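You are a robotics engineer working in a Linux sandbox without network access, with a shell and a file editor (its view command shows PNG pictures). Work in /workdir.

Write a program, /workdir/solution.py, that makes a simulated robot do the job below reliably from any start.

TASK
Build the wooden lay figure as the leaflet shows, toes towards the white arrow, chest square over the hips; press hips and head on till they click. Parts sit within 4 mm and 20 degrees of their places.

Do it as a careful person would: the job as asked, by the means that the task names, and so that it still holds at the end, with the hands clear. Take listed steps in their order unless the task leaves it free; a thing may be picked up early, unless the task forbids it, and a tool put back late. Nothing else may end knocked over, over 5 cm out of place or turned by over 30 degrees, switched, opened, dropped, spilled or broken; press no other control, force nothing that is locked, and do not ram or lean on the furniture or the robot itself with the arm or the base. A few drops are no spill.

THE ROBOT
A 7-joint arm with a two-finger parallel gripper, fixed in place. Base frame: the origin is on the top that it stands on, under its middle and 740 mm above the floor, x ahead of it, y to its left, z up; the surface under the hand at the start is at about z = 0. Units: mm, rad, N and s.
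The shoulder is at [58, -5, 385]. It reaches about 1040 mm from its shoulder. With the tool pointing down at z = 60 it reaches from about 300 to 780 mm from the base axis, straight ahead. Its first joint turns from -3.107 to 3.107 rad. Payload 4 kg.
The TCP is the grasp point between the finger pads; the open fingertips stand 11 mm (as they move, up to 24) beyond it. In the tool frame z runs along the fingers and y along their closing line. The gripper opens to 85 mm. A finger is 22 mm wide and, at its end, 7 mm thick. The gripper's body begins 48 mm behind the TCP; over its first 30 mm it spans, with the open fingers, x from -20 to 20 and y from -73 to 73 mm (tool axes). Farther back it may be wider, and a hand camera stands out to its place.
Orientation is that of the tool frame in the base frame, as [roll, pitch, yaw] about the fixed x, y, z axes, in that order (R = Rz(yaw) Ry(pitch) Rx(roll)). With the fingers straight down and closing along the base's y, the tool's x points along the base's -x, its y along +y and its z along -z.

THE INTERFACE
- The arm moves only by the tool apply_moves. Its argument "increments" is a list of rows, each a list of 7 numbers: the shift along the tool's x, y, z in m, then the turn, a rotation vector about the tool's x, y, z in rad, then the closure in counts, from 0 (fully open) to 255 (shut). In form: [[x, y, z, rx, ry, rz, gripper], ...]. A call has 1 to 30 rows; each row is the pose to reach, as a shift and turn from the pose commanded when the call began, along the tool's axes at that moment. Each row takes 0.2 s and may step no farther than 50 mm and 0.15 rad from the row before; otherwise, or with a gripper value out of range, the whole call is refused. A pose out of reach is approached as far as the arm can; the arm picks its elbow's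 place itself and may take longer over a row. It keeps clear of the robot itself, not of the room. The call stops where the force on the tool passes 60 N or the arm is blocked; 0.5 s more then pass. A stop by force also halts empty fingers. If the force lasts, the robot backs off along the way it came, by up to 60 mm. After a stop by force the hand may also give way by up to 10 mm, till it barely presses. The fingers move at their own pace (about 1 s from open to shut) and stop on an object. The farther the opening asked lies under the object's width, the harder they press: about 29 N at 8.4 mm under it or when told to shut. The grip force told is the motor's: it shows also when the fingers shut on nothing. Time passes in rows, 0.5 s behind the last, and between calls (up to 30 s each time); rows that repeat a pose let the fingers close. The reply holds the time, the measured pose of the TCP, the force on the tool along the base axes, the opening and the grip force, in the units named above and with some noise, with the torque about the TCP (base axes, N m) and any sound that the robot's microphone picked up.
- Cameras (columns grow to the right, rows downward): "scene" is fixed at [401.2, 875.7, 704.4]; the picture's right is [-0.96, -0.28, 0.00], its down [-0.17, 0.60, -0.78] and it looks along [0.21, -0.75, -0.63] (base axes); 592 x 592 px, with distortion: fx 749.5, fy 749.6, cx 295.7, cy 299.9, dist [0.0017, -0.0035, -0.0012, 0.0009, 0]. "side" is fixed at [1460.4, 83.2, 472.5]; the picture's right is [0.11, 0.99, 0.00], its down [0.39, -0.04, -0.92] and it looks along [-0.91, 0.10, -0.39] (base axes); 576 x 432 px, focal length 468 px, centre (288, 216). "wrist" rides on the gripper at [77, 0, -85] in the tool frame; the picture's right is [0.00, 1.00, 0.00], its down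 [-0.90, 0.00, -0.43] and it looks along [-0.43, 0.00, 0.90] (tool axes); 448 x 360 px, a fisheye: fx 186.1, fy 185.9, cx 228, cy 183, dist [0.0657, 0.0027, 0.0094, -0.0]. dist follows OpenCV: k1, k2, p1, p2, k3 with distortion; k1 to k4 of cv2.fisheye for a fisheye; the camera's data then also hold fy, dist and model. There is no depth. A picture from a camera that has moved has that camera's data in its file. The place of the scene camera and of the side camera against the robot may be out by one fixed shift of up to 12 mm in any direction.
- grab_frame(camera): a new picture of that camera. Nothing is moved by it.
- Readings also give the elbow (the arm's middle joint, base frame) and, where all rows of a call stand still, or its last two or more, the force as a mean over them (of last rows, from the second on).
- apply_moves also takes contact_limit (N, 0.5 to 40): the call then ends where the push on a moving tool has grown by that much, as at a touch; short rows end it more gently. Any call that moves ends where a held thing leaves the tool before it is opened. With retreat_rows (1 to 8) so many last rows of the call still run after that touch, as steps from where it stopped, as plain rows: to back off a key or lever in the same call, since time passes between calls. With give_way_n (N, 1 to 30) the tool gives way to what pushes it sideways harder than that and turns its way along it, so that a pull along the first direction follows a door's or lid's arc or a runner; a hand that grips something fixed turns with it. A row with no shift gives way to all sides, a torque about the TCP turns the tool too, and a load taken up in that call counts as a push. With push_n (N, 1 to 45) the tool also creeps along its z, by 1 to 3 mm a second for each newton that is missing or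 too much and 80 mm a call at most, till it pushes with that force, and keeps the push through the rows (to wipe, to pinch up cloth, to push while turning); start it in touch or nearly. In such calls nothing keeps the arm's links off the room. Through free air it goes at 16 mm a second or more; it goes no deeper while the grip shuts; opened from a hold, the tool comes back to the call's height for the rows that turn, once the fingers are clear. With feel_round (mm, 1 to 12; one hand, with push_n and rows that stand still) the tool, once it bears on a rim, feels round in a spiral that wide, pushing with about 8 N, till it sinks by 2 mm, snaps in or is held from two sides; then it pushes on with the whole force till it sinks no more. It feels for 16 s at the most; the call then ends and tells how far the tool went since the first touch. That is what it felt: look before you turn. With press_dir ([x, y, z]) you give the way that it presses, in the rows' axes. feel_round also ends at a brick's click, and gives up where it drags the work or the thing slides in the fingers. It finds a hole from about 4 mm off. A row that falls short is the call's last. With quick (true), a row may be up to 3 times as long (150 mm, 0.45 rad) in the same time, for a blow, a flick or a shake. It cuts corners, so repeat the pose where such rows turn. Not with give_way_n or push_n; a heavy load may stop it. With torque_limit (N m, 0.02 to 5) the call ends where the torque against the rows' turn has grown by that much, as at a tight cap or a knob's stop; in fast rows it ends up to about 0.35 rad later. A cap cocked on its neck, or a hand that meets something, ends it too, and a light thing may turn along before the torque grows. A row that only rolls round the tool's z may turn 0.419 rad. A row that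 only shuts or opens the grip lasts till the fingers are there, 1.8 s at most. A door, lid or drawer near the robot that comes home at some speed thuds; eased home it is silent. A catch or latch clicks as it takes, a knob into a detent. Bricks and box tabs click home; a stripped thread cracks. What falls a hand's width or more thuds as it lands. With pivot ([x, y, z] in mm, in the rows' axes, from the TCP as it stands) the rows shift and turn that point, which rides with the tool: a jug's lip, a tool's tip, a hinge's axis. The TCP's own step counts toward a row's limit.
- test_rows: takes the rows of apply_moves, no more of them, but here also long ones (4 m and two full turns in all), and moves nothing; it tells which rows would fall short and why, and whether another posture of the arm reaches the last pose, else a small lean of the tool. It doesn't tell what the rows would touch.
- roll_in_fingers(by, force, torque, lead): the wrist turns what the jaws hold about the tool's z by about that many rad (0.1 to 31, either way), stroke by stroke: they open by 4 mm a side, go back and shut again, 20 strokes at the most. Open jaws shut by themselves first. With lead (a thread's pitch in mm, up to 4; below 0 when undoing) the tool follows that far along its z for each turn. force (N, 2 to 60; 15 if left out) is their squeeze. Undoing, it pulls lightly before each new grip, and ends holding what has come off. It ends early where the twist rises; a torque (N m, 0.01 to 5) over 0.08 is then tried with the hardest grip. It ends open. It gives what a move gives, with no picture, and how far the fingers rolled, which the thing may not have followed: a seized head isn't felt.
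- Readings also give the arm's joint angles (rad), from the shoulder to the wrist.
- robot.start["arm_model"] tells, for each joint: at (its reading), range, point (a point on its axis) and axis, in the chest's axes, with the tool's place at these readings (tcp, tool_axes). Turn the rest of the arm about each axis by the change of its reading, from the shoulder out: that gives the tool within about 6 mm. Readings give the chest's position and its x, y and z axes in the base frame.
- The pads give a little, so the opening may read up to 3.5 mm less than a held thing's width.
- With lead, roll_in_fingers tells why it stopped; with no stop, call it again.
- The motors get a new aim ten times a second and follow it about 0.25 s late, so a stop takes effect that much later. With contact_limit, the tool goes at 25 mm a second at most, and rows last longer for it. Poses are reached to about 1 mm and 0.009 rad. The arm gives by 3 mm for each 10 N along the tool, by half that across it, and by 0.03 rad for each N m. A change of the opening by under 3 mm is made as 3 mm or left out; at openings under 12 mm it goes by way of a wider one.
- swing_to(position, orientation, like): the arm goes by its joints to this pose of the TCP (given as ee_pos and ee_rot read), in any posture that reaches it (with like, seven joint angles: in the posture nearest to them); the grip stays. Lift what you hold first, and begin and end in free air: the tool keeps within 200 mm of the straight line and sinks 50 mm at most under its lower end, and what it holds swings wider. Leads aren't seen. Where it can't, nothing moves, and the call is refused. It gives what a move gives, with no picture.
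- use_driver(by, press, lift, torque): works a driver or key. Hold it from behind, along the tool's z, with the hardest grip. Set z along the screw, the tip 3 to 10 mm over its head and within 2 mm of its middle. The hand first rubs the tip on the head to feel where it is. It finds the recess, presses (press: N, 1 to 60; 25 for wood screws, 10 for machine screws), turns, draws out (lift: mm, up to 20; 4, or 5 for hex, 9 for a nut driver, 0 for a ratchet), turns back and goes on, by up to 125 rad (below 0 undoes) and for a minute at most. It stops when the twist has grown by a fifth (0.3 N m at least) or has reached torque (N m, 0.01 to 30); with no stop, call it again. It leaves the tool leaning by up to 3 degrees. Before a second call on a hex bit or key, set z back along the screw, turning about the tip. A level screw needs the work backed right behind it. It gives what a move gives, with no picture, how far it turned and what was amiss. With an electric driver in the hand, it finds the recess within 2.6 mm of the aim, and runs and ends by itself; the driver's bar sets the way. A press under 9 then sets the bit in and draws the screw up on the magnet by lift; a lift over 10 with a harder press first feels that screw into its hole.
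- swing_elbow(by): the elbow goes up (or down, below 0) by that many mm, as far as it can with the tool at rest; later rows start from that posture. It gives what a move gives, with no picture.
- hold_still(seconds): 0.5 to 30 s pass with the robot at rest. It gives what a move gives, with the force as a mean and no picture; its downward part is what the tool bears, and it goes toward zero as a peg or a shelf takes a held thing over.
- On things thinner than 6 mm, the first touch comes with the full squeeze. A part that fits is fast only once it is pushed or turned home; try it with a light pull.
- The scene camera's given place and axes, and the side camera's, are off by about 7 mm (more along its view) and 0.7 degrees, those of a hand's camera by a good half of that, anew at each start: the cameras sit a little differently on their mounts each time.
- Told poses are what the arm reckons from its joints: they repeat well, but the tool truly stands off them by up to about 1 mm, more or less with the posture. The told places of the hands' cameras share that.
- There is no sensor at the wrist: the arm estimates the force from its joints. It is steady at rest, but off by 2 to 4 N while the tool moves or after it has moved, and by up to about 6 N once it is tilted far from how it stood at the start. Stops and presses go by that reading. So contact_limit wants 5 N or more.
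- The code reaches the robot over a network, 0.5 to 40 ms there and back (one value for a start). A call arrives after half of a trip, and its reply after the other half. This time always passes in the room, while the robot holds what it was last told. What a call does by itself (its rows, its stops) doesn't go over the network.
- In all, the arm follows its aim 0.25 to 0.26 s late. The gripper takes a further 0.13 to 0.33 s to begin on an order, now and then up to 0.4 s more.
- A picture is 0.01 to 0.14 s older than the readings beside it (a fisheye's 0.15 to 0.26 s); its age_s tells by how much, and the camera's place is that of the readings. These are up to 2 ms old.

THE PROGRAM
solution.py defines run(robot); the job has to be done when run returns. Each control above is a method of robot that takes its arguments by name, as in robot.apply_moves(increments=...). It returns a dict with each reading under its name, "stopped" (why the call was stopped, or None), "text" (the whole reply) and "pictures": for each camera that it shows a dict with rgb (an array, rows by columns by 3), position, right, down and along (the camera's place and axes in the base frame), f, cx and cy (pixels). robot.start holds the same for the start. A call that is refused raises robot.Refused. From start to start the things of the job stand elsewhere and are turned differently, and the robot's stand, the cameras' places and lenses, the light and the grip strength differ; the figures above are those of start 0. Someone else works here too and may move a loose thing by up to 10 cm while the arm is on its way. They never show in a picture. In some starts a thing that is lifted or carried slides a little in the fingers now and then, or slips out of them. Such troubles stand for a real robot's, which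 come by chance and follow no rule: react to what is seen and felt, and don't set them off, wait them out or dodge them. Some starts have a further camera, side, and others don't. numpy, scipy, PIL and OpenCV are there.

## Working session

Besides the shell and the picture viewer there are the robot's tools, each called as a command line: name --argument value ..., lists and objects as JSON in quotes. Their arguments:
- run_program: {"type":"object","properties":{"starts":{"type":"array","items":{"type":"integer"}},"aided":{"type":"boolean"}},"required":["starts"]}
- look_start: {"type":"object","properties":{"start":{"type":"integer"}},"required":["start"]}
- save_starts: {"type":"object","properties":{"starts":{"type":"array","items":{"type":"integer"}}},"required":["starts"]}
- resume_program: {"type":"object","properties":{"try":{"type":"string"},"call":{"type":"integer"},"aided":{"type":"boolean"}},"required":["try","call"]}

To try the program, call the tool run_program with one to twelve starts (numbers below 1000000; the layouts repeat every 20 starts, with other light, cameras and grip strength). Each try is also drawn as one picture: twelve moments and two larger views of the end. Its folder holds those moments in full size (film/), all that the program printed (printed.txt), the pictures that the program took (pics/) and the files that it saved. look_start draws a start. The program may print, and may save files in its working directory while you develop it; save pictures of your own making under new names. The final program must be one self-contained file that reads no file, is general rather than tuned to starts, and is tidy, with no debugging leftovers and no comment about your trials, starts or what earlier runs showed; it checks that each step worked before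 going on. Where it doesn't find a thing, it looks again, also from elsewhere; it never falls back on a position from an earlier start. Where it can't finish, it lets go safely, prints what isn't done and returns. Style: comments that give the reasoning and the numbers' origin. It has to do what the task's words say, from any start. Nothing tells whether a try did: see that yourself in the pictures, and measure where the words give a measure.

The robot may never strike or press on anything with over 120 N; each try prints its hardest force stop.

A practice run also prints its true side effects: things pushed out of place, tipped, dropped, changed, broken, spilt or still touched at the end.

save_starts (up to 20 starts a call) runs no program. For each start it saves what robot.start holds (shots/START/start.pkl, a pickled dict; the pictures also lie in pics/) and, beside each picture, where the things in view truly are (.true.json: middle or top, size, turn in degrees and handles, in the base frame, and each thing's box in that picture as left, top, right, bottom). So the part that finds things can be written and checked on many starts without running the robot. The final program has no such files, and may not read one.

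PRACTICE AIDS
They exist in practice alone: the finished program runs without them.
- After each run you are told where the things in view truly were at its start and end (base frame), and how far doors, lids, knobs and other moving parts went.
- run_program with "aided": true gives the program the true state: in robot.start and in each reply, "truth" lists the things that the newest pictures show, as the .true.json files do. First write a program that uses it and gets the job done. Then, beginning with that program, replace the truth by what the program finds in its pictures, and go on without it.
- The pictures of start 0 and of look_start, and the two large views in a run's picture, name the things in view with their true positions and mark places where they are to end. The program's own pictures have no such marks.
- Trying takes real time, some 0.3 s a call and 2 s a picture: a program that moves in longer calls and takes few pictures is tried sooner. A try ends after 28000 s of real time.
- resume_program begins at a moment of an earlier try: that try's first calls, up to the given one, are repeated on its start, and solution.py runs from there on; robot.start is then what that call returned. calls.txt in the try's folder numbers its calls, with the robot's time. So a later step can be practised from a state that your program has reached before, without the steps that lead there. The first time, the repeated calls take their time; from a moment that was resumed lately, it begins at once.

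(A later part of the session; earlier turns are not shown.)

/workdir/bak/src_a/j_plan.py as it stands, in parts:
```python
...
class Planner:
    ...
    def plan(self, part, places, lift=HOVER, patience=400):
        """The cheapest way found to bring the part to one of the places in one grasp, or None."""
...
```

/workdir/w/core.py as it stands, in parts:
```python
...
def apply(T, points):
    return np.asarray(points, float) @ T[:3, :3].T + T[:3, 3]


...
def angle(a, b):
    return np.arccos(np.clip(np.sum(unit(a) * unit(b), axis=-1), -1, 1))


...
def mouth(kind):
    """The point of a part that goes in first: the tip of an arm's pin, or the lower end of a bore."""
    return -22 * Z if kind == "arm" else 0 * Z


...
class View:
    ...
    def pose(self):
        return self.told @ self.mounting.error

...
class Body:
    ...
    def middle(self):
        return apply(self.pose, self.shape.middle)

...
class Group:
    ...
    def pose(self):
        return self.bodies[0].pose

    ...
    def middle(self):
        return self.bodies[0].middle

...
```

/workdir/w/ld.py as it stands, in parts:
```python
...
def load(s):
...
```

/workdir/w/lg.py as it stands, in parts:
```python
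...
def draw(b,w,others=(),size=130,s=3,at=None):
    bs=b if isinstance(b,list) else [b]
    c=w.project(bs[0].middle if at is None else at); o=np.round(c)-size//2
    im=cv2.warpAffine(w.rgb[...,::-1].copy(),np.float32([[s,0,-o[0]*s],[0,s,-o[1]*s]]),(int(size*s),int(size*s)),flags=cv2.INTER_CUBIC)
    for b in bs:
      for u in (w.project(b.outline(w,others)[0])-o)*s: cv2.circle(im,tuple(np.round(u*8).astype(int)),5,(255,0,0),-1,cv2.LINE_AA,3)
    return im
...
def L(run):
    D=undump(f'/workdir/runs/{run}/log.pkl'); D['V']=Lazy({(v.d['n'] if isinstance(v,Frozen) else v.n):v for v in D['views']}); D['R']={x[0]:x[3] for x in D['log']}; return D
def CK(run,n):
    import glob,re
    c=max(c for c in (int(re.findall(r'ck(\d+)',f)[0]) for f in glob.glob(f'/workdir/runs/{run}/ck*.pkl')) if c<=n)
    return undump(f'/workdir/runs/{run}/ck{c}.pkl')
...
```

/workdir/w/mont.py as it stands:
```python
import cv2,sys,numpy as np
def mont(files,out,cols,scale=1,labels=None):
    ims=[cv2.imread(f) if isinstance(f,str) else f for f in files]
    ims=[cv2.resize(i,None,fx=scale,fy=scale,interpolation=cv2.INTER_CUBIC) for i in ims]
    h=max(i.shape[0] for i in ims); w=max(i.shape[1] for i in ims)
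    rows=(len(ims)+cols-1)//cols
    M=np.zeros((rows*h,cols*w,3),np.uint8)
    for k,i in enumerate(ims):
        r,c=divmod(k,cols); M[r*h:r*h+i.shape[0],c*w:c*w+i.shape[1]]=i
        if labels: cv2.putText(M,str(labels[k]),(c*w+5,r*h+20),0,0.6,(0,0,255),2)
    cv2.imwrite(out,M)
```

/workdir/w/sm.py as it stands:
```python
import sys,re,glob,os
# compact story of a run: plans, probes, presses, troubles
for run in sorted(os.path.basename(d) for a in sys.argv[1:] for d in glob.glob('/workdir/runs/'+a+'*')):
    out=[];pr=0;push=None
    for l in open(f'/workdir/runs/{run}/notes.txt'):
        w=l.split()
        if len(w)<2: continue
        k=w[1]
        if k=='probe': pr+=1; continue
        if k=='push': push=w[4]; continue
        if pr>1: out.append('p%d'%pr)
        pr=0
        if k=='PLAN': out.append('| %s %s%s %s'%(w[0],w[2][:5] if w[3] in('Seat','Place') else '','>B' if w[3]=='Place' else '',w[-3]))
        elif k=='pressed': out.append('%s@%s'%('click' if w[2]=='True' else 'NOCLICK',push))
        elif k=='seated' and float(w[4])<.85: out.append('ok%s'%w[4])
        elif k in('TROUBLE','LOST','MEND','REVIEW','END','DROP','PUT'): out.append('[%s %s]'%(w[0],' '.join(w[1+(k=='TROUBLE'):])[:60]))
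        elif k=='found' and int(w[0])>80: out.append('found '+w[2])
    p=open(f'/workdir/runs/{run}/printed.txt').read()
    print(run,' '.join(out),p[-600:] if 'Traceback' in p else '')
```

run_program --starts '[115,114,95,117]' --aided true

```text
start 115: the program ran to its end; ended at 1867 s after 1340 calls; force stops 0; side effects: none; picture: runs/028_start115/film.png
truly, at the start (base frame, mm): figure shin middle [363.0, 128.0, 40.0], turned 71.0 degrees; figure thigh middle [645.0, 141.0, 28.0], turned -83.0 degrees; figure shin middle [362.0, 302.0, 40.0], turned -127.0 degrees; figure thigh middle [455.0, 477.0, 37.0], turned 118.0 degrees; figure waist ball middle [579.0, 79.0, 17.0], turned -115.0 degrees; figure chest middle [617.0, 385.0, 34.0], turned -26.0 degrees; figure arm middle [601.0, 699.0, 14.0], turned -32.0 degrees; figure arm middle [397.0, 568.0, 15.0], turned 56.0 degrees; figure hips middle [371.0, 198.0, 14.0], turned 97.0 degrees; figure head middle [520.0, 671.0, 21.0], turned 3.0 degrees; yellow t-shirt middle [314.0, -101.0, 32.0], its own corners (two of the hem, then the upper outer ends) [[300.0, -16.0, 2.0], [318.0, -93.0, 1.0], [216.0, -149.0, 1.0], [388.0, -44.0, 1.0]], the middle of its top edge [287.0, -191.0, 2.0], 21% lying open
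truly, at the end (base frame, mm): figure shin middle [478.0, 384.0, 56.0], turned 91.0 degrees; figure thigh middle [467.0, 383.0, 115.0], turned 54.0 degrees; figure shin middle [478.0, 358.0, 56.0], turned 89.0 degrees; figure thigh middle [467.0, 358.0, 115.0], turned 14.0 degrees; figure waist ball middle [467.0, 371.0, 179.0], turned -33.0 degrees; figure chest middle [467.0, 370.0, 212.0], turned -89.0 degrees; figure arm middle [467.0, 341.0, 196.0], turned -91.0 degrees; figure arm middle [467.0, 400.0, 196.0], turned 89.0 degrees; figure hips middle [467.0, 370.0, 194.0], turned 90.0 degrees; figure head middle [467.0, 370.0, 260.0], turned -105.0 degrees; lay figure leaflet middle [162.0, 397.0, 133.0], turned 88.0 degrees; figure stand middle [467.0, 370.0, 80.0], turned 90.0 degrees; lay figure board middle [485.0, 370.0, 55.0], turned 90.0 degrees
truly, parts that move: brown mailer right outer wall turns from 90 (shut) to 0 (open) degrees: -0 at the start, -0 to -0 on the way, -0 at the end; brown mailer right inner wall turns from 90 (shut) to 0 (open) degrees: -0 at the start, -0 to -0 on the way, -0 at the end
Setback: the arm gave way in the fingers.
Setback: a swing ended early (the held thing left the tool; the commanded pose is now the measured one).
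Setback: the arm slipped out of the fingers.
Setback: the fingers did not get hold of the arm.
Setback: the arm does not lie as was thought.
Setback: the arm did not find its way in.
Setback: the arm does not lie as was thought.
Setback: the arm does not lie as was thought.
The figure is built.
2045 1822

start 114: the program ran to its end; ended at 1264 s after 914 calls; force stops 0; side effects: none; picture: runs/028_start114/film.png
truly, at the start (base frame, mm): figure shin middle [385.0, 80.0, 40.0], turned 63.0 degrees; figure thigh middle [412.0, 155.0, 37.0], turned -102.0 degrees; figure shin middle [390.0, 419.0, 40.0], turned 61.0 degrees; figure thigh middle [326.0, 383.0, 37.0], turned -137.0 degrees; figure waist ball middle [400.0, 17.0, 17.0], turned -99.0 degrees; figure chest middle [542.0, 231.0, 34.0], turned -21.0 degrees; figure arm middle [299.0, 493.0, 15.0], turned 5.0 degrees; figure arm middle [366.0, 475.0, 15.0], turned 72.0 degrees; figure hips middle [528.0, 114.0, 19.0], turned 7.0 degrees; figure head middle [474.0, 662.0, 12.0], turned -3.0 degrees; yellow t-shirt middle [264.0, -151.0, 32.0], its own corners (two of the hem, then the upper outer ends) [[250.0, -66.0, 2.0], [268.0, -143.0, 1.0], [166.0, -199.0, 1.0], [338.0, -94.0, 1.0]], the middle of its top edge [237.0, -241.0, 2.0], 21% lying open
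truly, at the end (base frame, mm): figure shin middle [426.0, 333.0, 56.0], turned 91.0 degrees; figure thigh middle [415.0, 333.0, 115.0], turned -137.0 degrees; figure shin middle [425.0, 307.0, 56.0], turned 90.0 degrees; figure thigh middle [415.0, 308.0, 115.0], turned -23.0 degrees; figure waist ball middle [415.0, 320.0, 179.0], turned -9.0 degrees; figure chest middle [415.0, 320.0, 212.0], turned -91.0 degrees; figure arm middle [416.0, 349.0, 196.0], turned 87.0 degrees; figure arm middle [414.0, 290.0, 196.0], turned -95.0 degrees; figure hips middle [415.0, 320.0, 194.0], turned -91.0 degrees; figure head middle [415.0, 320.0, 260.0], turned -89.0 degrees; figure stand middle [415.0, 320.0, 80.0], turned 90.0 degrees; lay figure leaflet middle [141.0, 376.0, 133.0], turned 92.0 degrees; lay figure board middle [435.0, 320.0, 55.0], turned 90.0 degrees
Setback: a swing ended early (the held thing left the tool; the commanded pose is now the measured one).
Setback: the thigh slipped out of the fingers.
Setback: the arm does not lie as was thought.
Setback: the robot refused a swing (it found no way there; nothing moved).
The figure is built.
1243 1082

start 95: the program ran to its end; ended at 1294 s after 927 calls; force stops 0; side effects: none; picture: runs/028_start95/film.png
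truly, at the start (base frame, mm): figure shin middle [363.0, 128.0, 40.0], turned 71.0 degrees; figure thigh middle [645.0, 141.0, 28.0], turned -83.0 degrees; figure shin middle [362.0, 302.0, 40.0], turned -127.0 degrees; figure thigh middle [455.0, 477.0, 37.0], turned 118.0 degrees; figure waist ball middle [579.0, 79.0, 17.0], turned -115.0 degrees; figure chest middle [617.0, 385.0, 34.0], turned -26.0 degrees; figure arm middle [601.0, 699.0, 14.0], turned -32.0 degrees; figure arm middle [397.0, 568.0, 15.0], turned 56.0 degrees; figure hips middle [371.0, 198.0, 14.0], turned 97.0 degrees; figure head middle [520.0, 671.0, 21.0], turned 3.0 degrees; lay figure leaflet middle [162.0, 397.0, 133.0], turned 88.0 degrees; figure stand middle [465.0, 370.0, 80.0], turned 90.0 degrees; lay figure board middle [485.0, 370.0, 55.0], turned 90.0 degrees; folded yellow t-shirt middle [320.0, 850.0, 37.0], turned 91.0 degrees; folded yellow t-shirt middle [310.0, 846.0, 16.0], turned 89.0 degrees; shirt board middle [315.0, 845.0, 3.0], turned 90.0 degrees
truly, at the end (base frame, mm): figure shin middle [477.0, 383.0, 56.0], turned 93.0 degrees; figure thigh middle [467.0, 357.0, 115.0], turned 24.0 degrees; figure shin middle [476.0, 357.0, 56.0], turned 90.0 degrees; figure thigh middle [466.0, 383.0, 115.0], turned -91.0 degrees; figure waist ball middle [467.0, 370.0, 179.0], turned -26.0 degrees; figure chest middle [467.0, 370.0, 212.0], turned -91.0 degrees; figure arm middle [466.0, 340.0, 196.0], turned -90.0 degrees; figure arm middle [468.0, 399.0, 196.0], turned 82.0 degrees; figure hips middle [466.0, 370.0, 194.0], turned 90.0 degrees; figure head middle [467.0, 372.0, 260.0], turned -90.0 degrees; lay figure leaflet middle [162.0, 397.0, 133.0], turned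 88.0 degrees; figure stand middle [466.0, 370.0, 80.0], turned 90.0 degrees; lay figure board middle [485.0, 370.0, 55.0], turned 90.0 degrees
truly, parts that move: brown mailer front wall turns from 90 (shut) to 0 (open) degrees: 0 at the start, 0 to 0 on the way, 0 at the end; brown mailer right front ear turns from 90 (shut) to 0 (open) degrees: -0 at the start, -0 to -0 on the way, -0 at the end; brown mailer right outer wall turns from 90 (shut) to 0 (open) degrees: -0 at the start, -0 to -0 on the way, -0 at the end; brown mailer right inner wall turns from 90 (shut) to 0 (open) degrees: -0 at the start, -0 to -0 on the way, -0 at the end
Setback: the shin does not lie as was thought.
Setback: the fingers did not get hold of the arm.
The figure is built.
1366 1208

start 117: the program ran to its end; ended at 1396 s after 992 calls; force stops 0; side effects: none; picture: runs/028_start117/film.png
truly, at the start (base frame, mm): figure shin middle [679.0, 69.0, 9.0], turned 2.0 degrees; figure thigh middle [434.0, -102.0, 28.0], turned -100.0 degrees; figure shin middle [588.0, 393.0, 40.0], turned 86.0 degrees; figure thigh middle [356.0, 267.0, 37.0], turned 81.0 degrees; figure waist ball middle [482.0, -28.0, 17.0], turned 174.0 degrees; figure chest middle [600.0, 224.0, 34.0], turned -104.0 degrees; figure arm middle [580.0, 444.0, 15.0], turned -121.0 degrees; figure arm middle [622.0, 507.0, 15.0], turned -164.0 degrees; figure hips middle [636.0, 23.0, 15.0], turned 52.0 degrees; figure head middle [496.0, 581.0, 21.0], turned 27.0 degrees; lay figure leaflet middle [169.0, 387.0, 133.0], turned 92.0 degrees; figure stand middle [465.0, 270.0, 80.0], turned 90.0 degrees; lay figure board middle [485.0, 270.0, 55.0], turned 90.0 degrees
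truly, at the end (base frame, mm): figure shin middle [476.0, 283.0, 56.0], turned 90.0 degrees; figure thigh middle [465.0, 257.0, 115.0], turned 95.0 degrees; figure shin middle [475.0, 257.0, 56.0], turned 90.0 degrees; figure thigh middle [465.0, 283.0, 115.0], turned 29.0 degrees; figure waist ball middle [465.0, 270.0, 179.0], turned 169.0 degrees; figure chest middle [465.0, 270.0, 212.0], turned -91.0 degrees; figure arm middle [466.0, 300.0, 196.0], turned 87.0 degrees; figure arm middle [464.0, 241.0, 196.0], turned -90.0 degrees; figure hips middle [465.0, 270.0, 194.0], turned -92.0 degrees; figure head middle [465.0, 270.0, 259.0], turned -77.0 degrees; figure stand middle [465.0, 270.0, 80.0], turned 90.0 degrees; lay figure board middle [485.0, 270.0, 55.0], turned 90.0 degrees
truly, parts that move: brown mailer front wall turns from 90 (shut) to 0 (open) degrees: 0 at the start, 0 to 0 on the way, 0 at the end
Setback: a swing ended early (the held thing left the tool; the commanded pose is now the measured one).
Setback: the thigh slipped out of the fingers.
Setback: the arm does not lie as was thought.
Setback: a swing ended early (the held thing left the tool; the commanded pose is now the measured one).
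Setback: the arm slipped out of the fingers.
The figure is built.
1491 1324
```

```bash
cd /workdir; python w/sm.py 028; rm -rf bak/src_028; cp -r src bak/src_028
```

```text
028_start114 | 62 shin L22,22 [112 MEND shin 0.0 -17.19 False] | 112  L29,29 | 139 shin L30,30 | 191 thigh L7,7 | 242 thigh L0,0 [268 a swing ended early (the held thing left the tool; the comma] [270 LOST thigh] [270 the thigh slipped out of the fingers] [290 REVIEW 4] found thigh | 307 thigh L53,30 ok0.75 | 363 hips L60,37 click@8.3 | 424 ball L2,0 | 472 chest L0,0 | 524 arm L58,30 p2 p2 | 626 arm>B L1,1 | 656 arm L58,30 [673 LOST arm] [673 the arm does not lie as was thought] found arm | 687 arm L58,30 p2 | 741 head L22,53 click@0.5 [836 REVIEW 6] [836 MEND shin 0.0 20.11 False] | 836  L52,52 [849 the robot refused a swing (it found no way there; nothing mo] [849 MEND shin 0.0 20.11 False] | 849  L52,52 [912 REVIEW 6] [912 END] 
028_start115 | 62 shin L30,30 | 115 shin L22,22 [170 MEND shin 0.0 -16.58 False] | 170  L22,22 | 201 thigh L0,0 | 254 thigh L0,0 ok0.84 | 303 hips L40,52 click@10.1 | 362 ball L4,7 | 413 chest L7,7 | 464 arm L34,52 p2 p2 | 553 arm L9,7 p2 p2 p2 [654 the arm gave way in the fingers] [656 PUT arm Place 0.06] [658 a swing ended early (the held thing left the tool; the comma] [660 LOST arm] [660 the arm slipped out of the fingers] found arm [675 MEND chest 0.0 4.96 False] | 675  L0,0 | 705 arm L13,74 p2 p2 | 797 arm L14,74 [817 the fingers did not get hold of the arm] | 817 arm L50,37 [833 the arm does not lie as was thought] | 833 arm L51,37 p2 p2 p2 p2 p2 [995 the arm did not find its way in] [997 PUT arm Place 0.56] | 1006 arm L58,30 [1020 LOST arm] [1020 the arm does not lie as was thought] found arm | 1033 arm L58,30 [1048 the arm does not lie as was thought] | 1048 arm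 L58,30 p2 p2 | 1139 head L27,52 click@5.8 [1225 REVIEW 5] [1225 MEND shin 0.0 19.73 False] | 1225  L45,45 [1281 REVIEW 5] [1281 MEND chest 0.0 -17.29 False] | 1281  L37,37 [1337 REVIEW 5] [1337 END] 
028_start117 | 62 shin L5,82 | 115 shin L30,29 [167 MEND shin 0.0 -14.9 False] | 167  L22,22 | 194 thigh L0,0 [218 a swing ended early (the held thing left the tool; the comma] [220 LOST thigh] [220 the thigh slipped out of the fingers] found thigh | 236 thigh L0,0 | 285 thigh L0,0 | 334 hips>B L6,1 | 363 hips L61,37 click@8.2 | 425 ball L1,7 | 473 chest L0,0 | 522 arm>B L6,1 | 551 arm L58,30 p2 p2 | 642 arm>B L30,37 [656 the arm does not lie as was thought] | 656 arm>B L38,38 [681 a swing ended early (the held thing left the tool; the comma] [683 LOST arm] [683 the arm slipped out of the fingers] found arm | 696 arm>B L31,31 | 728 arm L58,30 p2 p2 p2 | 837 head L5,67 click@5.0 [929 REVIEW 5] [929 MEND shin 0.0 12.96 False] | 929  L60,60 [990 REVIEW 5] [990 END] 
028_start95 | 62 shin L30,30 | 115 shin L22,22 [170 MEND shin 0.0 -17.55 False] | 170  L22,22 [185 the shin does not lie as was thought] [185 MEND shin 0.0 -19.61 False] | 185  L22,22 | 212 thigh L6,7 | 263 thigh L0,0 | 313 hips L40,52 click@9.8 | 374 ball L5,7 | 425 chest L7,7 | 476 arm L34,52 p2 p2 | 565 arm L9,7 p2 p2 | 651 arm L13,74 [671 the fingers did not get hold of the arm] | 671 arm L14,74 p2 p2 [760 MEND arm 0.0 -8.36 False] | 760  L2,2 | 775 head L26,52 click@5.8 [868 REVIEW 5] [868 MEND shin 0.0 16.54 False] | 868  L52,52 [924 REVIEW 5] [924 END] 
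```

```bash
cd /workdir; awk '$1>=833 && $1<=997' runs/028_start115/notes.txt | grep -v "follow 6\|follow 7" | cut -c1-150; awk '$1>=630 && $1<=656' runs/028_start115/notes.txt | grep -v follow | cut -c1-150
```

```text
833 take arm 3 0.99 [-0.36  0.49 -1.38] [ 1.25 -0.61  0.13]
833 TROUBLE the arm does not lie as was thought 
833 PLAN arm Seat c6.1(4.3 1.8) L51,37 d12 o33-28
847 take arm 3 0.99 [0.09 0.   0.32] [-0.27  0.2  -0.02]
849  at None [2.02 0.27 2.05] [-0.11 -0.05  0.04]
851  width 28.1 28.4 36.3 [-0.28  0.27  0.35] [-0.14  0.03  0.13]
854  hold 0.93 133.0 [-0.29  1.89 -0.86] [ 1.47 -0.07 -1.44] 28.1
868  hold 0.98 134.0 [ 0.12 -0.03  0.65] [-0.17  2.09 -0.07] 28.1
868  follow 9 3 0.96 935.0 [-0.15 -0.07 -0.19] [-0.05  0.04 -0.37]
868   exam chest 3 6 1.0 136.0 [0.3  0.22] 0.0 -2.87
871  hold 0.98 133.0 [ 0.05 -0.01  0.02] [-0.   -0.08  0.08] 28.1
871  follow 9 4 0.95 1416.0 [-0.01 -0.03  0.1 ] [-0.03 -0.   -0.05]
871   exam chest 4 6 0.96 202.0 [0.49 0.09] 0.0 -2.63
871 INJECT miss
873  probe [-0.2  0.   0. ] True [-0.03  0.42 -1.08] [1.1, -2.7, -0.3]
874   push 1.0 0.12 1.5 False
875   push 2.0 0.16 3.2 False
876   push 3.0 0.37 4.9 False
877   push 4.0 0.49 4.9 False
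878   push 5.0 0.67 6.4 False
879   push 6.0 1.0 8.0 False
883  probe [ 1.  -0.4  0. ] True [ 0.97  0.72 -0.98] [0.1, -2.5, -0.5]
894  hold 0.98 134.0 [ 0.06 -0.01  0.01] [-0.05 -0.27 -0.02] 28.1
894  follow 9 3 0.93 963.0 [ 0.26 -0.32  0.24] [ 0.12  0.03 -0.4 ]
894   exam chest 3 6 0.98 130.0 [ 0.07 -0.14] 0.0 -1.81
897  hold 0.98 133.0 [-0.04  0.04 -0.03] [0.04 0.23 0.03] 28.1
897  follow 9 4 0.94 1432.0 [-0.18  0.35  0.08] [ 0.11  0.01 -0.91]
897   exam chest 4 6 0.95 199.0 [-0.26 -0.26] 0.0 -2.37
897 INJECT miss
899  probe [-0.2  0.   0. ] True [ 0.14  0.16 -1.27] [1.3, -1.5, 0.6]
900   push 1.0 0.27 1.3 False
901   push 2.0 0.37 2.5 False
902   push 3.0 0.52 4.2 False
903   push 4.0 0.69 5.6 False
904   push 5.0 0.73 5.6 False
905   push 6.0 0.94 7.2 False
909  probe [-1.  0.  0.] True [-0.96  0.96 -1.37] [1.4, -3.3, -0.2]
910   push 1.0 -0.07 1.2 False
911   push 2.0 0.1 2.7 False
912   push 3.0 0.25 4.4 False
913   push 4.0 0.43 6.1 False
914   push 5.0 0.52 6.0 False
915   push 6.0 0.64 7.5 False
927  hold 0.99 134.0 [ 0.12 -0.03 -0.02] [ 0.   -0.26 -0.11] 28.1
927  follow 9 3 0.96 963.0 [ 0.07 -0.07 -0.31] [ 0.08 -0.   -2.57]
927   exam chest 3 6 0.99 151.0 [-0.39 -0.3 ] 0.0 -6.51
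927  follow 9 3 0.95 971.0 [ 0.03  0.01 -0.01] [0.03 0.   0.06]
927   exam chest 3 6 0.99 159.0 [-0.4 -0.3] 0.0 -6.56
930  hold 0.99 134.0 [-0.01 -0.03 -0.07] [-0.04  0.12  0.1 ] 28.1
930  follow 9 4 0.94 1442.0 [-0.07  0.02  0.07] [ 0.03 -0.   -0.02]
930   exam chest 4 6 0.97 188.0 [-0.14 -0.48] 0.0 -0.24
930  follow 9 4 0.92 1432.0 [-0.06 -0.02 -0.05] [ 0.12 -0.06 -3.99]
930   exam chest 4 6 0.97 193.0 [-0.3 -0.4] 0.0 -5.93
932  probe [-0.2  0.   0. ] True [-0.37  0.13 -0.95] [1.7, -3.9, 0.4]
935  probe [1. 0. 0.] True [ 1.33  0.32 -0.85] [1.7, -3.1, 0.8]
946  hold 0.97 134.0 [ 0.   -0.01  0.08] [ 0.02  0.01 -0.1 ] 28.1
946  follow 9 3 0.94 962.0 [-0.01 -0.01  0.16] [ 0.06 -0.   -0.86]
946   exam chest 3 6 1.0 138.0 [-0.22 -0.45] 0.0 -6.29
949  hold 0.99 134.0 [ 0.02  0.01 -0.09] [-0.05 -0.09  0.05] 28.1
949  follow 9 4 0.93 1438.0 [ 0.01  0.03 -0.02] [ 0.08 -0.02 -0.71]
949   exam chest 4 6 0.97 224.0 [-0.32 -0.35] 0.0 -7.17
951  probe [ 0.6 -0.8  0. ] True [ 0.19 -1.45 -1.13] [2.6, -3.3, -0.4]
952   push 1.0 0.22 1.7 False
953   push 2.0 0.25 2.6 False
954   push 3.0 0.51 4.3 False
955   push 4.0 0.72 5.7 False
956   push 5.0 0.85 6.9 False
957   push 6.0 0.93 7.7 False
961  probe [-1.4 -0.4  0. ] True [-0.91  0.25 -1.02] [1.9, -2.4, -0.4]
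962   push 1.0 -0.31 1.6 False
963   push 2.0 0.17 2.6 False
964   push 3.0 0.39 4.3 False
965   push 4.0 0.33 4.3 False
966   push 5.0 0.6 7.5 False
978  hold 0.99 134.0 [ 0.02 -0.07  0.03] [-0.02 -0.08 -0.02] 28.1
978  follow 9 3 0.93 964.0 [ 0.2  -0.24 -0.2 ] [ 0.08 -0.02 -2.77]
978   exam chest 3 6 1.0 151.0 [-0.37 -0.34] 0.0 -12.34
978  follow 9 3 0.94 972.0 [ 0.05 -0.02  0.11] [0.04 0.01 0.23]
978   exam chest 3 6 1.0 137.0 [-0.34 -0.33] 0.0 -11.32
981  hold 0.96 134.0 [-0.05  0.01  0.01] [0.02 0.12 0.18] 28.1
981  follow 9 4 0.94 1439.0 [-0.01  0.11  0.06] [ 0.06  0.   -0.51]
981   exam chest 4 6 0.96 231.0 [-0.4  -0.27] 0.0 -12.3
983  probe [ 1.  -0.4  0. ] True [ 1.02  0.37 -1.14] [1.2, -1.9, 0.2]
984   push 1.0 0.04 2.0 False
985   push 2.0 0.15 2.7 False
986   push 3.0 0.32 4.2 False
987   push 4.0 0.45 5.6 False
988   push 5.0 0.57 7.2 False
992  probe [ 1.4 -0.8  0. ] True [ 0.62 -0.23 -0.94] [0.8, -2.8, 0.3]
995 TROUBLE the arm did not find its way in 
997  hold 0.99 133.0 [ 0.04 -0.03 -0.01] [ 0.01  0.14 -0.2 ] 28.1
997 PUT arm Place 0.56
630  probe [0.2 0.4 0. ] True [0.64 0.05 0.06] [1.2, -2.7, 1.0]
641  hold 0.81 38.0 [-0.   -0.1   0.09] [0.14 0.26 0.09] 13.9
641   exam chest 3 6 0.99 143.0 [-0.47 -0.18] 0.0 5.02
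644  hold 0.81 32.0 [-1.41 -0.07  0.53] [ 0.42 -2.42 -0.01] 13.9
644   exam chest 4 6 0.96 214.0 [-0.47 -0.17] 0.0 4.96
646  probe [1.4 0.  0. ] True [-0.02 -1.58 -1.67] [1.2, -0.7, -0.4]
647   push 1.0 0.3 1.2 False
648   push 2.0 0.33 2.6 False
649   push 3.0 0.5 3.7 False
650   push 4.0 0.9 4.2 False
651   push 5.0 4.0 1.2 False
654 TROUBLE the arm gave way in the fingers 
656  hold 0.86 35.0 [-0.23 -0.08 -0.05] [ 0.3  -0.14  0.23] 13.9
656 PUT arm Place 0.06
```

```bash
cd /workdir/w; export OMP_NUM_THREADS=1 OPENBLAS_NUM_THREADS=1; cat > t4.py <<'E'
from lg import *
os.chdir('/tmp')
D=L('028_start115'); j=CK('028_start115',995); f=j.figure
for n in (847,854,868,871,930,932,935,951,961):
    r=D['R'][n]; t=[(x['name'][7:],x['centre'],x['yaw'],x['tilt']) for x in r.get('truth',[]) if x['name'] in('figure arm','figure chest')]
    print(n,r['ee_pos'],t)
for n in (854,868,871,930):
    v=D['V'][n]; b=v.carried[0]; print(n,b.middle.round(1),np.degrees(angle(b.pose[:3,2],Z)).round(1),apply(b.pose,mouth('arm')).round(1))
ims=[draw(D['V'][n].carried,D['V'][n],size=150,s=5,at=apply(D['V'][n].carried[0].pose,[8,0,-25])) for n in (854,930)]
cv2.imwrite('/workdir/w/a.png',np.hstack(ims))
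print(j.driver.load.pose.round(2)); print(j.first_hold.round(2))
E
python t4.py
```

```text
Traceback (most recent call last):
  File "/workdir/w/t4.py", line 6, in <module>
    print(n,r['ee_pos'],t)
            ~^^^^^^^^^^
KeyError: 'ee_pos'
```

View /workdir/w/a.png

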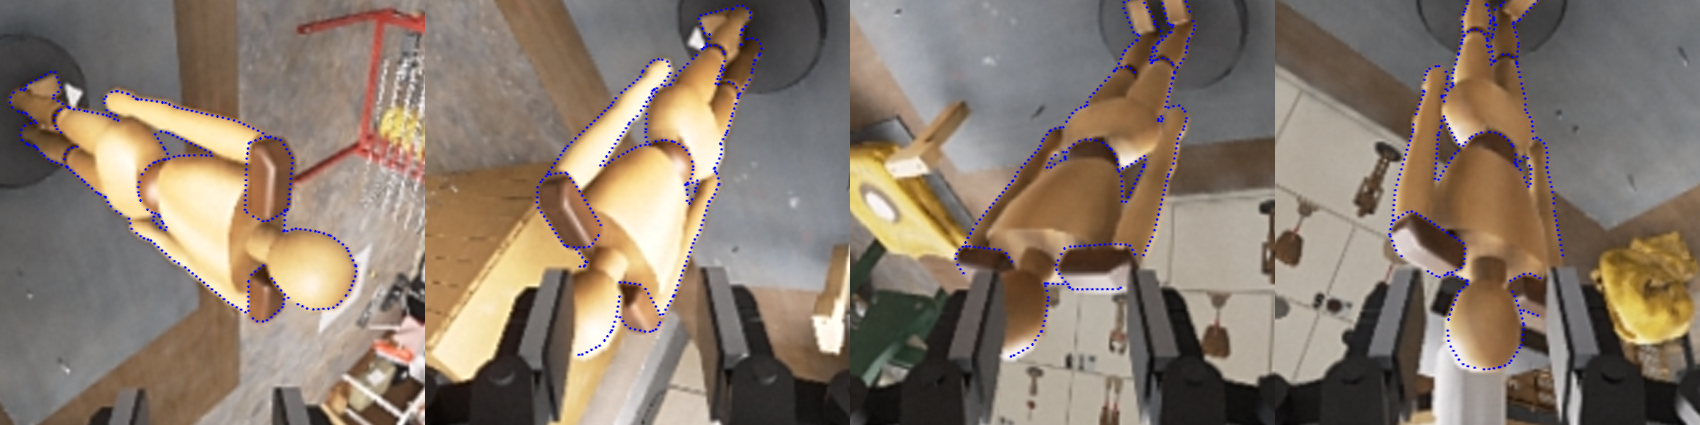

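```bash
cd /workdir/w; export OMP_NUM_THREADS=1 OPENBLAS_NUM_THREADS=1; sed -i "s/r\['ee_pos'\]/r.get('ee_pos')/" t4.py; python t4.py
```

```text
847 None [('chest', [466.0, 371.0, 212.0], -92.0, 0), ('arm', [465.0, 342.0, 196.0], -93.0, 2), ('arm', [397.0, 568.0, 15.0], 56.0, 89)]
854 None [('chest', [466.0, 371.0, 212.0], -92.0, 0), ('arm', [465.0, 342.0, 196.0], -93.0, 2), ('arm', [396.0, 569.0, 56.0], 58.0, 90)]
868 None [('chest', [466.0, 371.0, 212.0], -92.0, 0), ('arm', [465.0, 342.0, 196.0], -93.0, 2), ('arm', [465.0, 400.0, 304.0], 87.0, 3)]
871 None [('chest', [466.0, 371.0, 212.0], -92.0, 0), ('arm', [465.0, 342.0, 196.0], -93.0, 2), ('arm', [464.0, 402.0, 229.0], 86.0, 1)]
930 None [('chest', [467.0, 370.0, 212.0], -96.0, 0), ('arm', [464.0, 341.0, 196.0], -97.0, 2), ('arm', [467.0, 400.0, 229.0], 82.0, 1)]
932 [447.5, 402.0, 275.5] [('chest', [467.0, 370.0, 212.0], -97.0, 0), ('arm', [464.0, 341.0, 196.0], -98.0, 1), ('arm', [467.0, 401.0, 218.0], 83.0, 1)]
935 [449.2, 402.2, 275.6] [('chest', [467.0, 371.0, 212.0], -97.0, 1), ('arm', [464.0, 341.0, 197.0], -98.0, 1), ('arm', [468.0, 401.0, 218.0], 83.0, 0)]
951 [448.8, 400.8, 275.5] [('chest', [467.0, 371.0, 212.0], -97.0, 1), ('arm', [464.0, 341.0, 197.0], -98.0, 1), ('arm', [468.0, 400.0, 218.0], 81.0, 1)]
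961 [447.7, 402.5, 275.6] [('chest', [467.0, 370.0, 212.0], -101.0, 1), ('arm', [462.0, 341.0, 197.0], -101.0, 1), ('arm', [466.0, 401.0, 218.0], 81.0, 0)]
854 [395.8 569.6  53.5] 88.4 [407.3 551.   53.4]
868 [468.  400.7 303.4] 3.0 [468.6 391.5 323.3]
871 [468.  402.4 228.7] 0.3 [467.5 392.5 248.2]
930 [470.6 400.8 228.7] 0.1 [469.5 391.  248.3]
[[ 0.02  0.77 -0.63 -7.09]
 [ 1.   -0.01  0.03 -7.79]
 [ 0.02 -0.63 -0.77 26.86]
 [ 0.    0.    0.    1.  ]]
[[  0.     0.79  -0.61  -6.58]
 [  1.    -0.    -0.   -10.24]
 [ -0.    -0.61  -0.79  26.71]
 [  0.     0.     0.     1.  ]]
```

View /workdir/w/a.png

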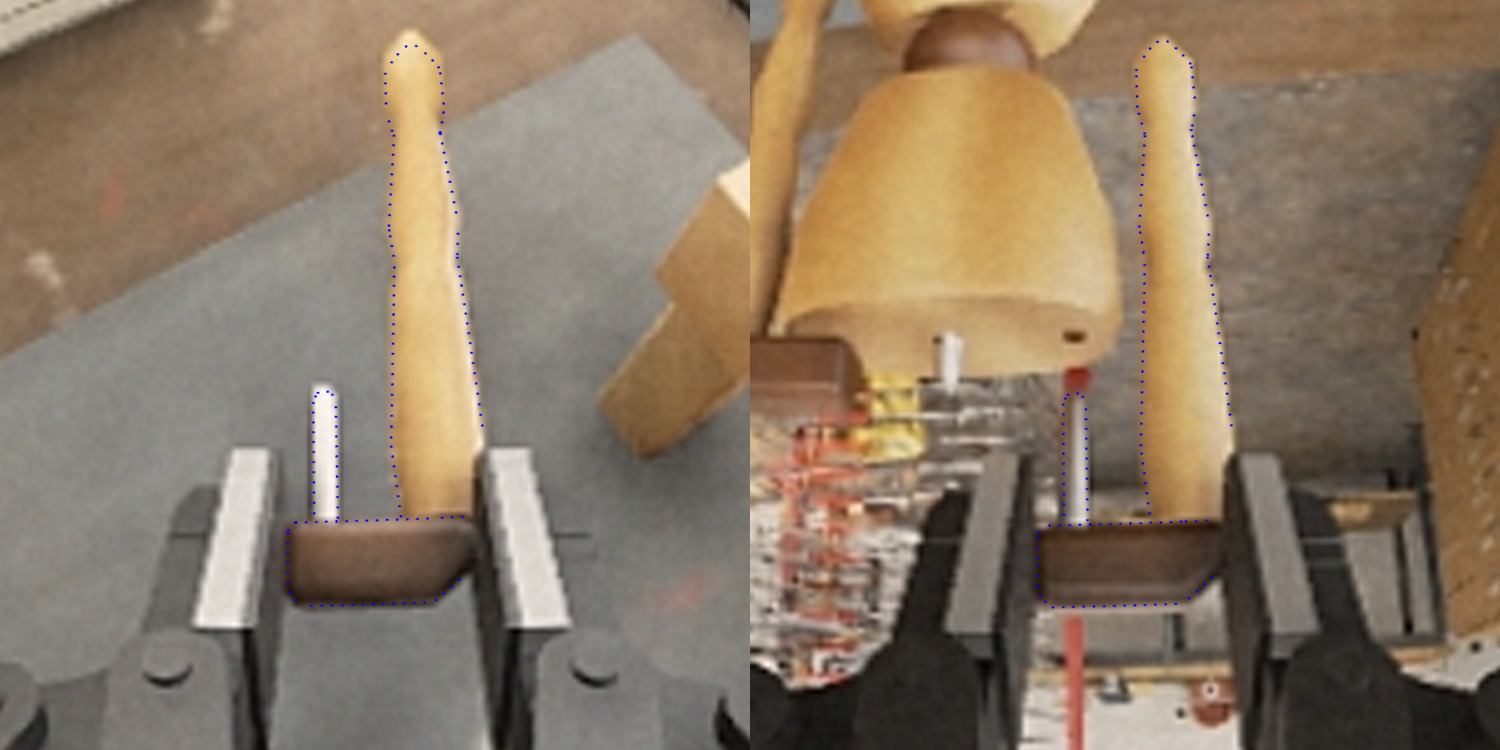

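```bash
cd /workdir/w; export OMP_NUM_THREADS=1 OPENBLAS_NUM_THREADS=1; cat > t5.py <<'E'
import glob,re,numpy as np
V=lambda l:[np.array([float(x) for x in v.replace(',',' ').split()]) for v in re.findall(r'\[([^\]]*)\]',l)]
tot=0
for f in sorted(glob.glob('/workdir/runs/0*/notes.txt')):
    run=f.split('/')[-2]
    if int(run[:3])<17: continue
    ls=open(f).read().split('\n')
    for i,l in enumerate(ls):
        w=l.split()
        if len(w)>2 and w[1]=='PLAN': plan=l
        if len(w)>2 and w[1]=='at' and 'width' in ls[i+1]:
            a=V(l)[-2]; b=V(ls[i+1])[-2]; tot+=1
            if np.linalg.norm(a-b)>0.9:
                nxt=[]
                for m in ls[i+2:]:
                    if ' PLAN ' in m: break
                    if ' hold ' in m and not nxt: nxt.append('hold %s %s'%(m.split()[2],V(m)[0]))
                    if ' probe ' in m and len(nxt)<5: nxt.append('P%s s%.1f'%(V(m)[0][:2],-V(m)[1][2]))
                    if 'TROUBLE' in m: nxt.append(m[:50])
                print(run,' '.join(plan.split()[:4]),' '.join(plan.split()[-3:]),'stop' if w[2]!='None' else '',a,b,ls[i+1].split()[2:5],' '.join(nxt))
print(tot)
E
python t5.py | cut -c1-260
```

```text
017_start61 411 PLAN chest Seat L0,0 d0 o47-35  [-0.08  0.14  0.06] [-0.08 -0.06  1.16] ['34.4', '34.6', '32.0'] hold 0.86 [0.75 0.25 0.14] P[0. 0.] s5.0
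017_start62 271 PLAN hips Place L2,1 d0 o64-52  [ 0.13  0.23 -0.35] [-0.37 -0.17  0.35] ['51.7', '52.2', '37.8'] hold 0.92 [ 0.17  0.39 -0.03]
017_start62 729 PLAN ball Seat L4,45 d0 o39-27  [-0.11 -0.48 -0.22] [-0.71  0.22 -0.62] ['26.8', '26.6', '37.1'] hold 1.0 [0.39 0.15 0.24] 755 TROUBLE a swing ended early (the held thing le 757 TROUBLE the ball slipped out of the fingers 
017_start62 958 PLAN arm Seat L58,30 d12 o40-28  [-0.32  0.5  -0.26] [ 0.28 -0.2  -0.06] ['27.9', '28.4', '31.0'] 984 TROUBLE the arm slipped out of the fingers 
017_start62 1027 PLAN arm Seat L13,75 d10 o40-28  [-0.06  0.18 -0.83] [0.03 0.38 0.47] ['29.6', '28.4', '35.5'] hold 0.98 [-0.04 -0.38  1.1 ] P[0. 0.] s4.6
017_start62 1202 PLAN head Place L47,47 d0 o56-44  [ 0.08 -0.29 -0.31] [0.18 0.01 0.79] ['44.1', '43.89', '37.1'] hold 0.75 [0.42 0.27 0.23]
017_start64 393 PLAN ball Seat L27,29 d0 o39-27  [-0.42 -0.82 -0.19] [ 0.78  0.08 -0.29] ['26.4', '26.6', '25.1'] hold 1.0 [-0.27  1.17 -0.31] P[0. 0.] s5.0
017_start64 599 PLAN arm Seat L2,0 d0 o26-14  [ 0.14  0.21 -0.61] [0.14 0.22 0.29] ['14.0', '14.4', '21.9'] hold 0.55 [0. 0. 0.] P[0. 0.] s1.8 722 TROUBLE there is no way to take the thigh agai 722 TROUBLE there is no way to take the thigh agai 722 TROUBLE the
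017_start64 786 PLAN arm Seat L2,0 d0 o26-14  [-0.51 -0.34 -0.64] [-0.31 -0.24  0.66] ['14.0', '14.4', '22.3'] hold 0.5 [0. 0. 0.] P[0. 0.] s1.2
017_start67 62 PLAN shin Seat L30,29 d2 o30-18  [-0.8   0.16 -0.02] [0.3  0.06 0.18] ['18.1', '18.2', '20.4'] hold 0.86 [-0.95  0.17 -0.03] P[0. 0.] s5.7
017_start67 215 PLAN thigh Seat L0,0 d0 o34-22  [-0.3   0.02 -0.42] [-0.4  -0.08  0.58] ['22.0', '22.0', '21.3'] hold 0.96 [0.43 0.44 0.54] P[0. 0.] s4.3
017_start67 532 PLAN arm Seat L58,30 d12 o40-28  [0.04 1.1  0.32] [-0.36 -0.2   0.22] ['28.0', '28.4', '20.6'] hold 0.97 [1.61 0.47 0.96] P[0. 0.] s5.0
017_start67 619 PLAN arm Seat L2,0 d0 o26-14  [ 0.24  0.16 -0.27] [0.24 0.26 0.63] ['14.0', '14.4', '19.1'] hold 0.38 [0. 0. 0.] P[0. 0.] s0.3
017_start67 678 PLAN arm Seat L14,74 d10 o40-28  [-0.56 -0.53  0.27] [0.84 0.77 1.67] ['28.4', '28.4', '21.9'] hold 0.92 [-0.15  1.24 -0.03] P[0. 0.] s4.3
017_start70 65 PLAN shin Place L6,1 d0 o30-18  [-0.5   0.05 -0.49] [-0.4   0.25  0.61] ['18.3', '18.2', '32.5'] hold 0.94 [0.64 0.43 0.48]
017_start70 148 PLAN shin Seat L22,22 d0 o30-18  [-0.95  0.03 -0.52] [-0.35  0.13  0.28] ['18.0', '18.2', '24.5'] hold 1.0 [ 0.19 -0.81  0.28] P[0. 0.] s5.4
017_start70 583 PLAN arm Place L28,30 d0 o50-33skew7  [-0.56  0.67 -0.5 ] [ 0.34 -0.13  1.  ] ['34.7', '33.0', '33.4'] hold 0.99 [-0.09 -1.18 -1.96]
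017_start70 614 PLAN arm Seat L13,75 d10 o40-28  [-0.52 -0.21 -0.12] [-0.12 -0.41  0.98] ['28.5', '28.4', '29.3'] hold 0.98 [0.09 0.63 0.84] P[0. 0.] s-1.1 P[-1.5  0. ] s-1.1 P[1.5 0. ] s5.4
017_start71 410 PLAN hips Seat L38,60 d0 o64-52  [-0.85  0.23 -0.26] [ 0.05 -0.37 -0.26] ['51.8', '52.2', '31.0'] hold 0.93 [-0.21  1.27 -0.23] 442 TROUBLE the robot refused a swing (it found no 448 TROUBLE the robot refused a swing (it found no 452 TROUBLE th
017_start71 461 PLAN hips Seat L38,60 d0 o64-52  [ 0.16 -0.42 -0.42] [-0.94 -0.12 -0.52] ['51.8', '52.2', '25.9'] hold 0.84 [ 0.56  0.2  -0.59] 491 TROUBLE the robot refused a swing (it found no 496 TROUBLE the robot refused a swing (it found no 501 TROUBLE th
017_start72 694 PLAN arm Place L1,1 d0 o33-28  [-0.09  0.02 -0.8 ] [ 0.71 -0.08  0.3 ] ['27.9', '28.4', '21.9'] hold 0.88 [0.02 0.65 0.09]
017_start72 749 PLAN arm Seat L13,74 d12 o40-28  [ 0.09  0.   -0.33] [0.79 0.7  1.56] ['28.8', '28.4', '22.9'] hold 0.92 [ 1.25 -0.8   0.73] P[0. 0.] s4.8
017_start74 466 PLAN arm Seat L58,30 d12 o40-28  [-0.29  0.58  0.44] [ 0.61 -0.12  0.44] ['28.0', '28.4', '19.4'] hold 0.97 [ 0.75 -0.09  0.52] P[0. 0.] s5.0
017_start77 270 PLAN hips Place L6,1 d0 o64-52  [ 0.67 -0.33  0.44] [0.17 0.57 0.84] ['51.6', '52.2', '30.9'] hold 0.74 [ 1.21  0.84 -2.14]
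017_start77 398 PLAN ball Seat L3,0 d4 o39-27  [-0.07 -0.23 -0.56] [-0.27 -0.33  0.64] ['26.7', '26.6', '30.9'] hold 1.0 [0.22 0.28 0.46] P[0. 0.] s5.1
017_start78 112 PLAN shin Seat L30,29 d0 o30-18  [-0.33 -0.64  0.29] [-0.03  0.26  0.29] ['17.6', '18.2', '20.0'] hold 0.97 [-0.84 -0.23  0.17] P[0. 0.] s4.9
017_start78 267 PLAN hips Place L18,21 d0 o64-52  [-0.49 -0.17 -0.49] [-0.19 -0.27  0.61] ['52.1', '52.2', '27.4'] hold 0.93 [0.11 0.05 0.6 ]
017_start79 63 PLAN shin Seat L22,22 d0 o30-18  [-0.46  0.49 -0.3 ] [ 0.24 -0.31 -0.  ] ['18.0', '18.2', '34.6'] hold 0.96 [ 0.78 -0.29  0.57] P[0. 0.] s4.9
017_start79 218 PLAN thigh Seat L1,0 d0 o34-22  [-0.33 -0.25 -0.82] [-0.33 -0.05  0.18] ['22.0', '22.0', '39.0'] hold 0.87 [-0.76 -0.1   0.06] P[0. 0.] s4.9
017_start79 362 PLAN ball Seat L1,0 d4 o39-27  [-0.67  0.01 -0.56] [0.33 0.21 0.54] ['26.5', '26.6', '39.1'] hold 0.96 [0.58 0.72 0.48] P[0. 0.] s4.7
017_start79 492 PLAN arm Seat L58,30 d12 o40-28  [ 0.17 -0.63 -0.7 ] [-0.23  0.37  0.4 ] ['28.0', '28.4', '39.5'] hold 1.0 [0.56 0.65 0.43] P[0. 0.] s5.3
018_start80 146 PLAN shin Seat L22,22 d0 o30-18  [-0.47 -0.27 -0.48] [-0.47 -0.36  0.42] ['18.0', '18.2', '22.7'] hold 0.86 [ 0.22 -0.07  0.5 ] P[-0.2  0. ] s8.6
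018_start80 298 PLAN hips Place L30,36 d0 o64-52  [-0.6  -0.56 -0.7 ] [-0.    0.04 -0.2 ] ['51.6', '52.2', '29.9'] hold 0.7 [ 1.15 -0.28 -1.1 ]
018_start80 327 PLAN hips Seat L46,52 d0 o64-52  [-0.66  0.6   0.07] [ 0.24 -0.7   0.17] ['52.0', '52.2', '30.3'] hold 0.79 [0.98 0.43 1.23] P[-0.2  0. ] s4.8
018_start80 592 PLAN arm Seat L14,74 d10 o33-28  [ 0.23  0.17 -0.33] [1.23 0.57 1.57] ['28.8', '28.4', '27.0'] hold 0.8 [-0.08 -1.25 -0.11] P[-0.2  0. ] s8.0
018_start83 163 PLAN thigh Seat L6,7 d0 o34-22  [-0.55 -0.55 -0.7 ] [-0.15 -0.75  0.2 ] ['21.9', '22.0', '29.3'] hold 0.84 [0.06 0.05 0.21] P[-0.2  0. ] s8.3
018_start85 551 PLAN chest Seat L0,0 d0 o47-35  [ 0.07 -0.72 -0.2 ] [ 0.27 -0.92  1.21] ['34.4', '34.6', '29.3'] hold 0.91 [0.37 0.05 0.32] P[-0.2  0. ] s4.8
018_start85 607 PLAN arm Seat L57,30 d12 o40-28  [-0.42  0.2   0.23] [ 0.38 -0.2   0.43] ['28.1', '28.4', '30.5'] hold 0.91 [ 0.71 -0.11  0.65] P[-0.2  0. ] s8.2
018_start86 162 PLAN thigh Seat L7,7 d0 o34-22  [1.11 0.08 0.58] [-0.19 -0.42  0.38] ['21.6', '22.0', '33.5'] hold 0.92 [0.2  1.48 0.08] P[-0.2  0. ] s7.6
018_start86 380 PLAN chest Seat L0,0 d0 o47-35  [-0.32 -0.77 -0.49] [0.08 0.13 0.51] ['34.5', '34.6', '33.2'] hold 0.96 [ 0.45 -0.8   0.56] P[-0.2  0. ] s8.2
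018_start86 433 PLAN arm Seat L13,74 d10 o40-28  [-0.21  0.45  0.6 ] [0.79 0.35 2.5 ] ['28.9', '28.4', '28.6'] hold 0.89 [ 0.4   1.29 -0.05] P[-0.2  0. ] s8.2
018_start86 589 PLAN head Seat L1,82 d0 o40-28  [ 0.69 -0.32  0.2 ] [-0.31  0.08  0.5 ] ['27.2', '27.8', '33.1'] hold 0.88 [-0.96 -0.11 -0.28] P[-0.2  0. ] s-0.6 P[1. 0.] s1.2
018_start88 162 PLAN thigh Seat L2,82 d0 o34-22  [-0.45  0.55 -0.32] [ 0.15 -0.35 -0.62] ['22.1', '22.0', '21.7'] hold 0.83 [-0.86 -0.53 -1.14] P[-0.2  0. ] s-0.8 P[1. 0.] s8.5
018_start88 433 PLAN chest Seat L0,0 d0 o47-35  [0.24 0.55 0.18] [-0.46 -0.15 -0.02] ['34.6', '34.6', '21.3'] hold 0.99 [ 0.56 -0.4  -0.61] P[-0.2  0. ] s2.4
018_start88 575 PLAN arm Place L8,8 d0 o24-12  [ 0.31 -0.38 -0.23] [-0.39  0.32 -0.33] ['12.5', '12.0', '17.6'] hold 0.91 [-0.94 -0.08 -0.6 ] 601 TROUBLE a swing ended early (the held thing le 603 TROUBLE the arm slipped out of the fingers 
018_start88 744 PLAN arm Place L13,13 d0 o25-13  [0.58 0.37 0.52] [-0.32 -0.53 -0.38] ['12.8', '12.6', '18.6'] hold 0.74 [0.98 0.44 0.01]
018_start89 63 PLAN shin Seat L22,22 d0 o30-18  [-0.19  0.78 -0.36] [-0.59 -0.32 -0.16] ['17.9', '18.2', '20.5'] hold 0.93 [-0.65  0.18 -0.55] P[-0.2  0. ] s7.3
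018_start89 481 PLAN arm Seat L12,74 d10 o40-28  [ 0.32  0.25 -0.09] [0.22 0.75 0.91] ['28.8', '28.4', '22.3'] hold 0.81 [ 0.33  1.46 -0.17] 506 TROUBLE a swing ended early (the held thing le 508 TROUBLE the arm slipped out of the fingers 
018_start89 522 PLAN arm Seat L13,74 d10 o40-28  [-0.64 -0.23 -0.41] [0.46 0.17 1.29] ['28.8', '28.4', '21.5'] hold 0.99 [0.45 0.88 0.18] P[-0.2  0. ] s7.5
018_start91 147 PLAN shin Seat L29,29 d0 o30-18  [-0.38 -0.79 -0.26] [ 0.42  0.01 -0.16] ['17.6', '18.2', '20.2'] hold 0.92 [0.7  0.32 0.56] P[-0.2  0. ] s8.4
018_start91 571 PLAN arm Place L6,6 d0 o40-28  [ 0.1  -0.03 -0.24] [0.2  0.47 0.56] ['29.2', '28.4', '20.6'] hold 0.99 [ 0.55 -1.82  0.27]
018_start93 62 PLAN shin Seat L29,29 d0 o30-18  [ 0.33  0.6  -0.15] [-0.57  0.6  -0.25] ['17.9', '18.2', '30.7'] hold 0.88 [-0.45  0.06 -0.84] P[-0.2  0. ] s7.8
018_start93 295 PLAN hips Place L6,6 d0 o64-52  [ 0.83 -0.04  1.14] [ 0.53 -0.04  0.14] ['52.1', '52.2', '37.8'] hold 1.0 [-0.23  1.19 -1.  ]
018_start93 582 PLAN arm Seat L9,7 d2 o26-14  [-0.49 -0.48 -0.25] [-0.29  0.82 -0.45] ['14.0', '13.8', '35.1'] hold 0.83 [ 0.15 -0.49 -0.06] P[-0.2  0. ] s0.5 P[ 0.2 -0.4] s7.7
018_start95 435 PLAN arm Seat L51,37 d12 o33-28  [0.99 0.57 1.49] [-0.31 -0.33  0.49] ['28.1', '28.4', '34.5'] hold 0.96 [-0.1   1.61 -0.5 ] P[-0.2  0. ] s0.4 P[ 0.2 -0.4] s0.3 P[ 1.  -0.4] s0.1 P[-1.  -0.4] s0.3 542 TROUBLE the arm did not find its way in 
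018_start96 512 PLAN arm Place L3,1 d0 o40-28  [ 0.37 -0.14 -0.99] [ 0.37 -0.34  0.51] ['30.0', '28.4', '25.0'] hold 0.98 [ 0.19 -0.44  0.83]
018_start96 812 PLAN arm Place L0,6 d0 o40-28  [-0.52 -0.31 -0.17] [-0.32 -0.01  1.03] ['29.7', '28.4', '23.1'] hold 0.9 [ 0.48 -0.76  0.28]
018_start96 953 PLAN head Seat L14,75 d0 o40-28  [-0.5  -0.45 -0.69] [0.5  0.55 0.21] ['28.1', '27.8', '20.8'] hold 0.63 [0.78 0.08 0.63] P[-0.2  0. ] s1.5Traceback (most recent call last):
  File "/workdir/w/t5.py", line 17, in <module>
    if ' hold ' in m and not nxt: nxt.append('hold %s %s'%(m.split()[2],V(m)[0]))
                                                                        ~~~~^^^
IndexError: list index out of range
```

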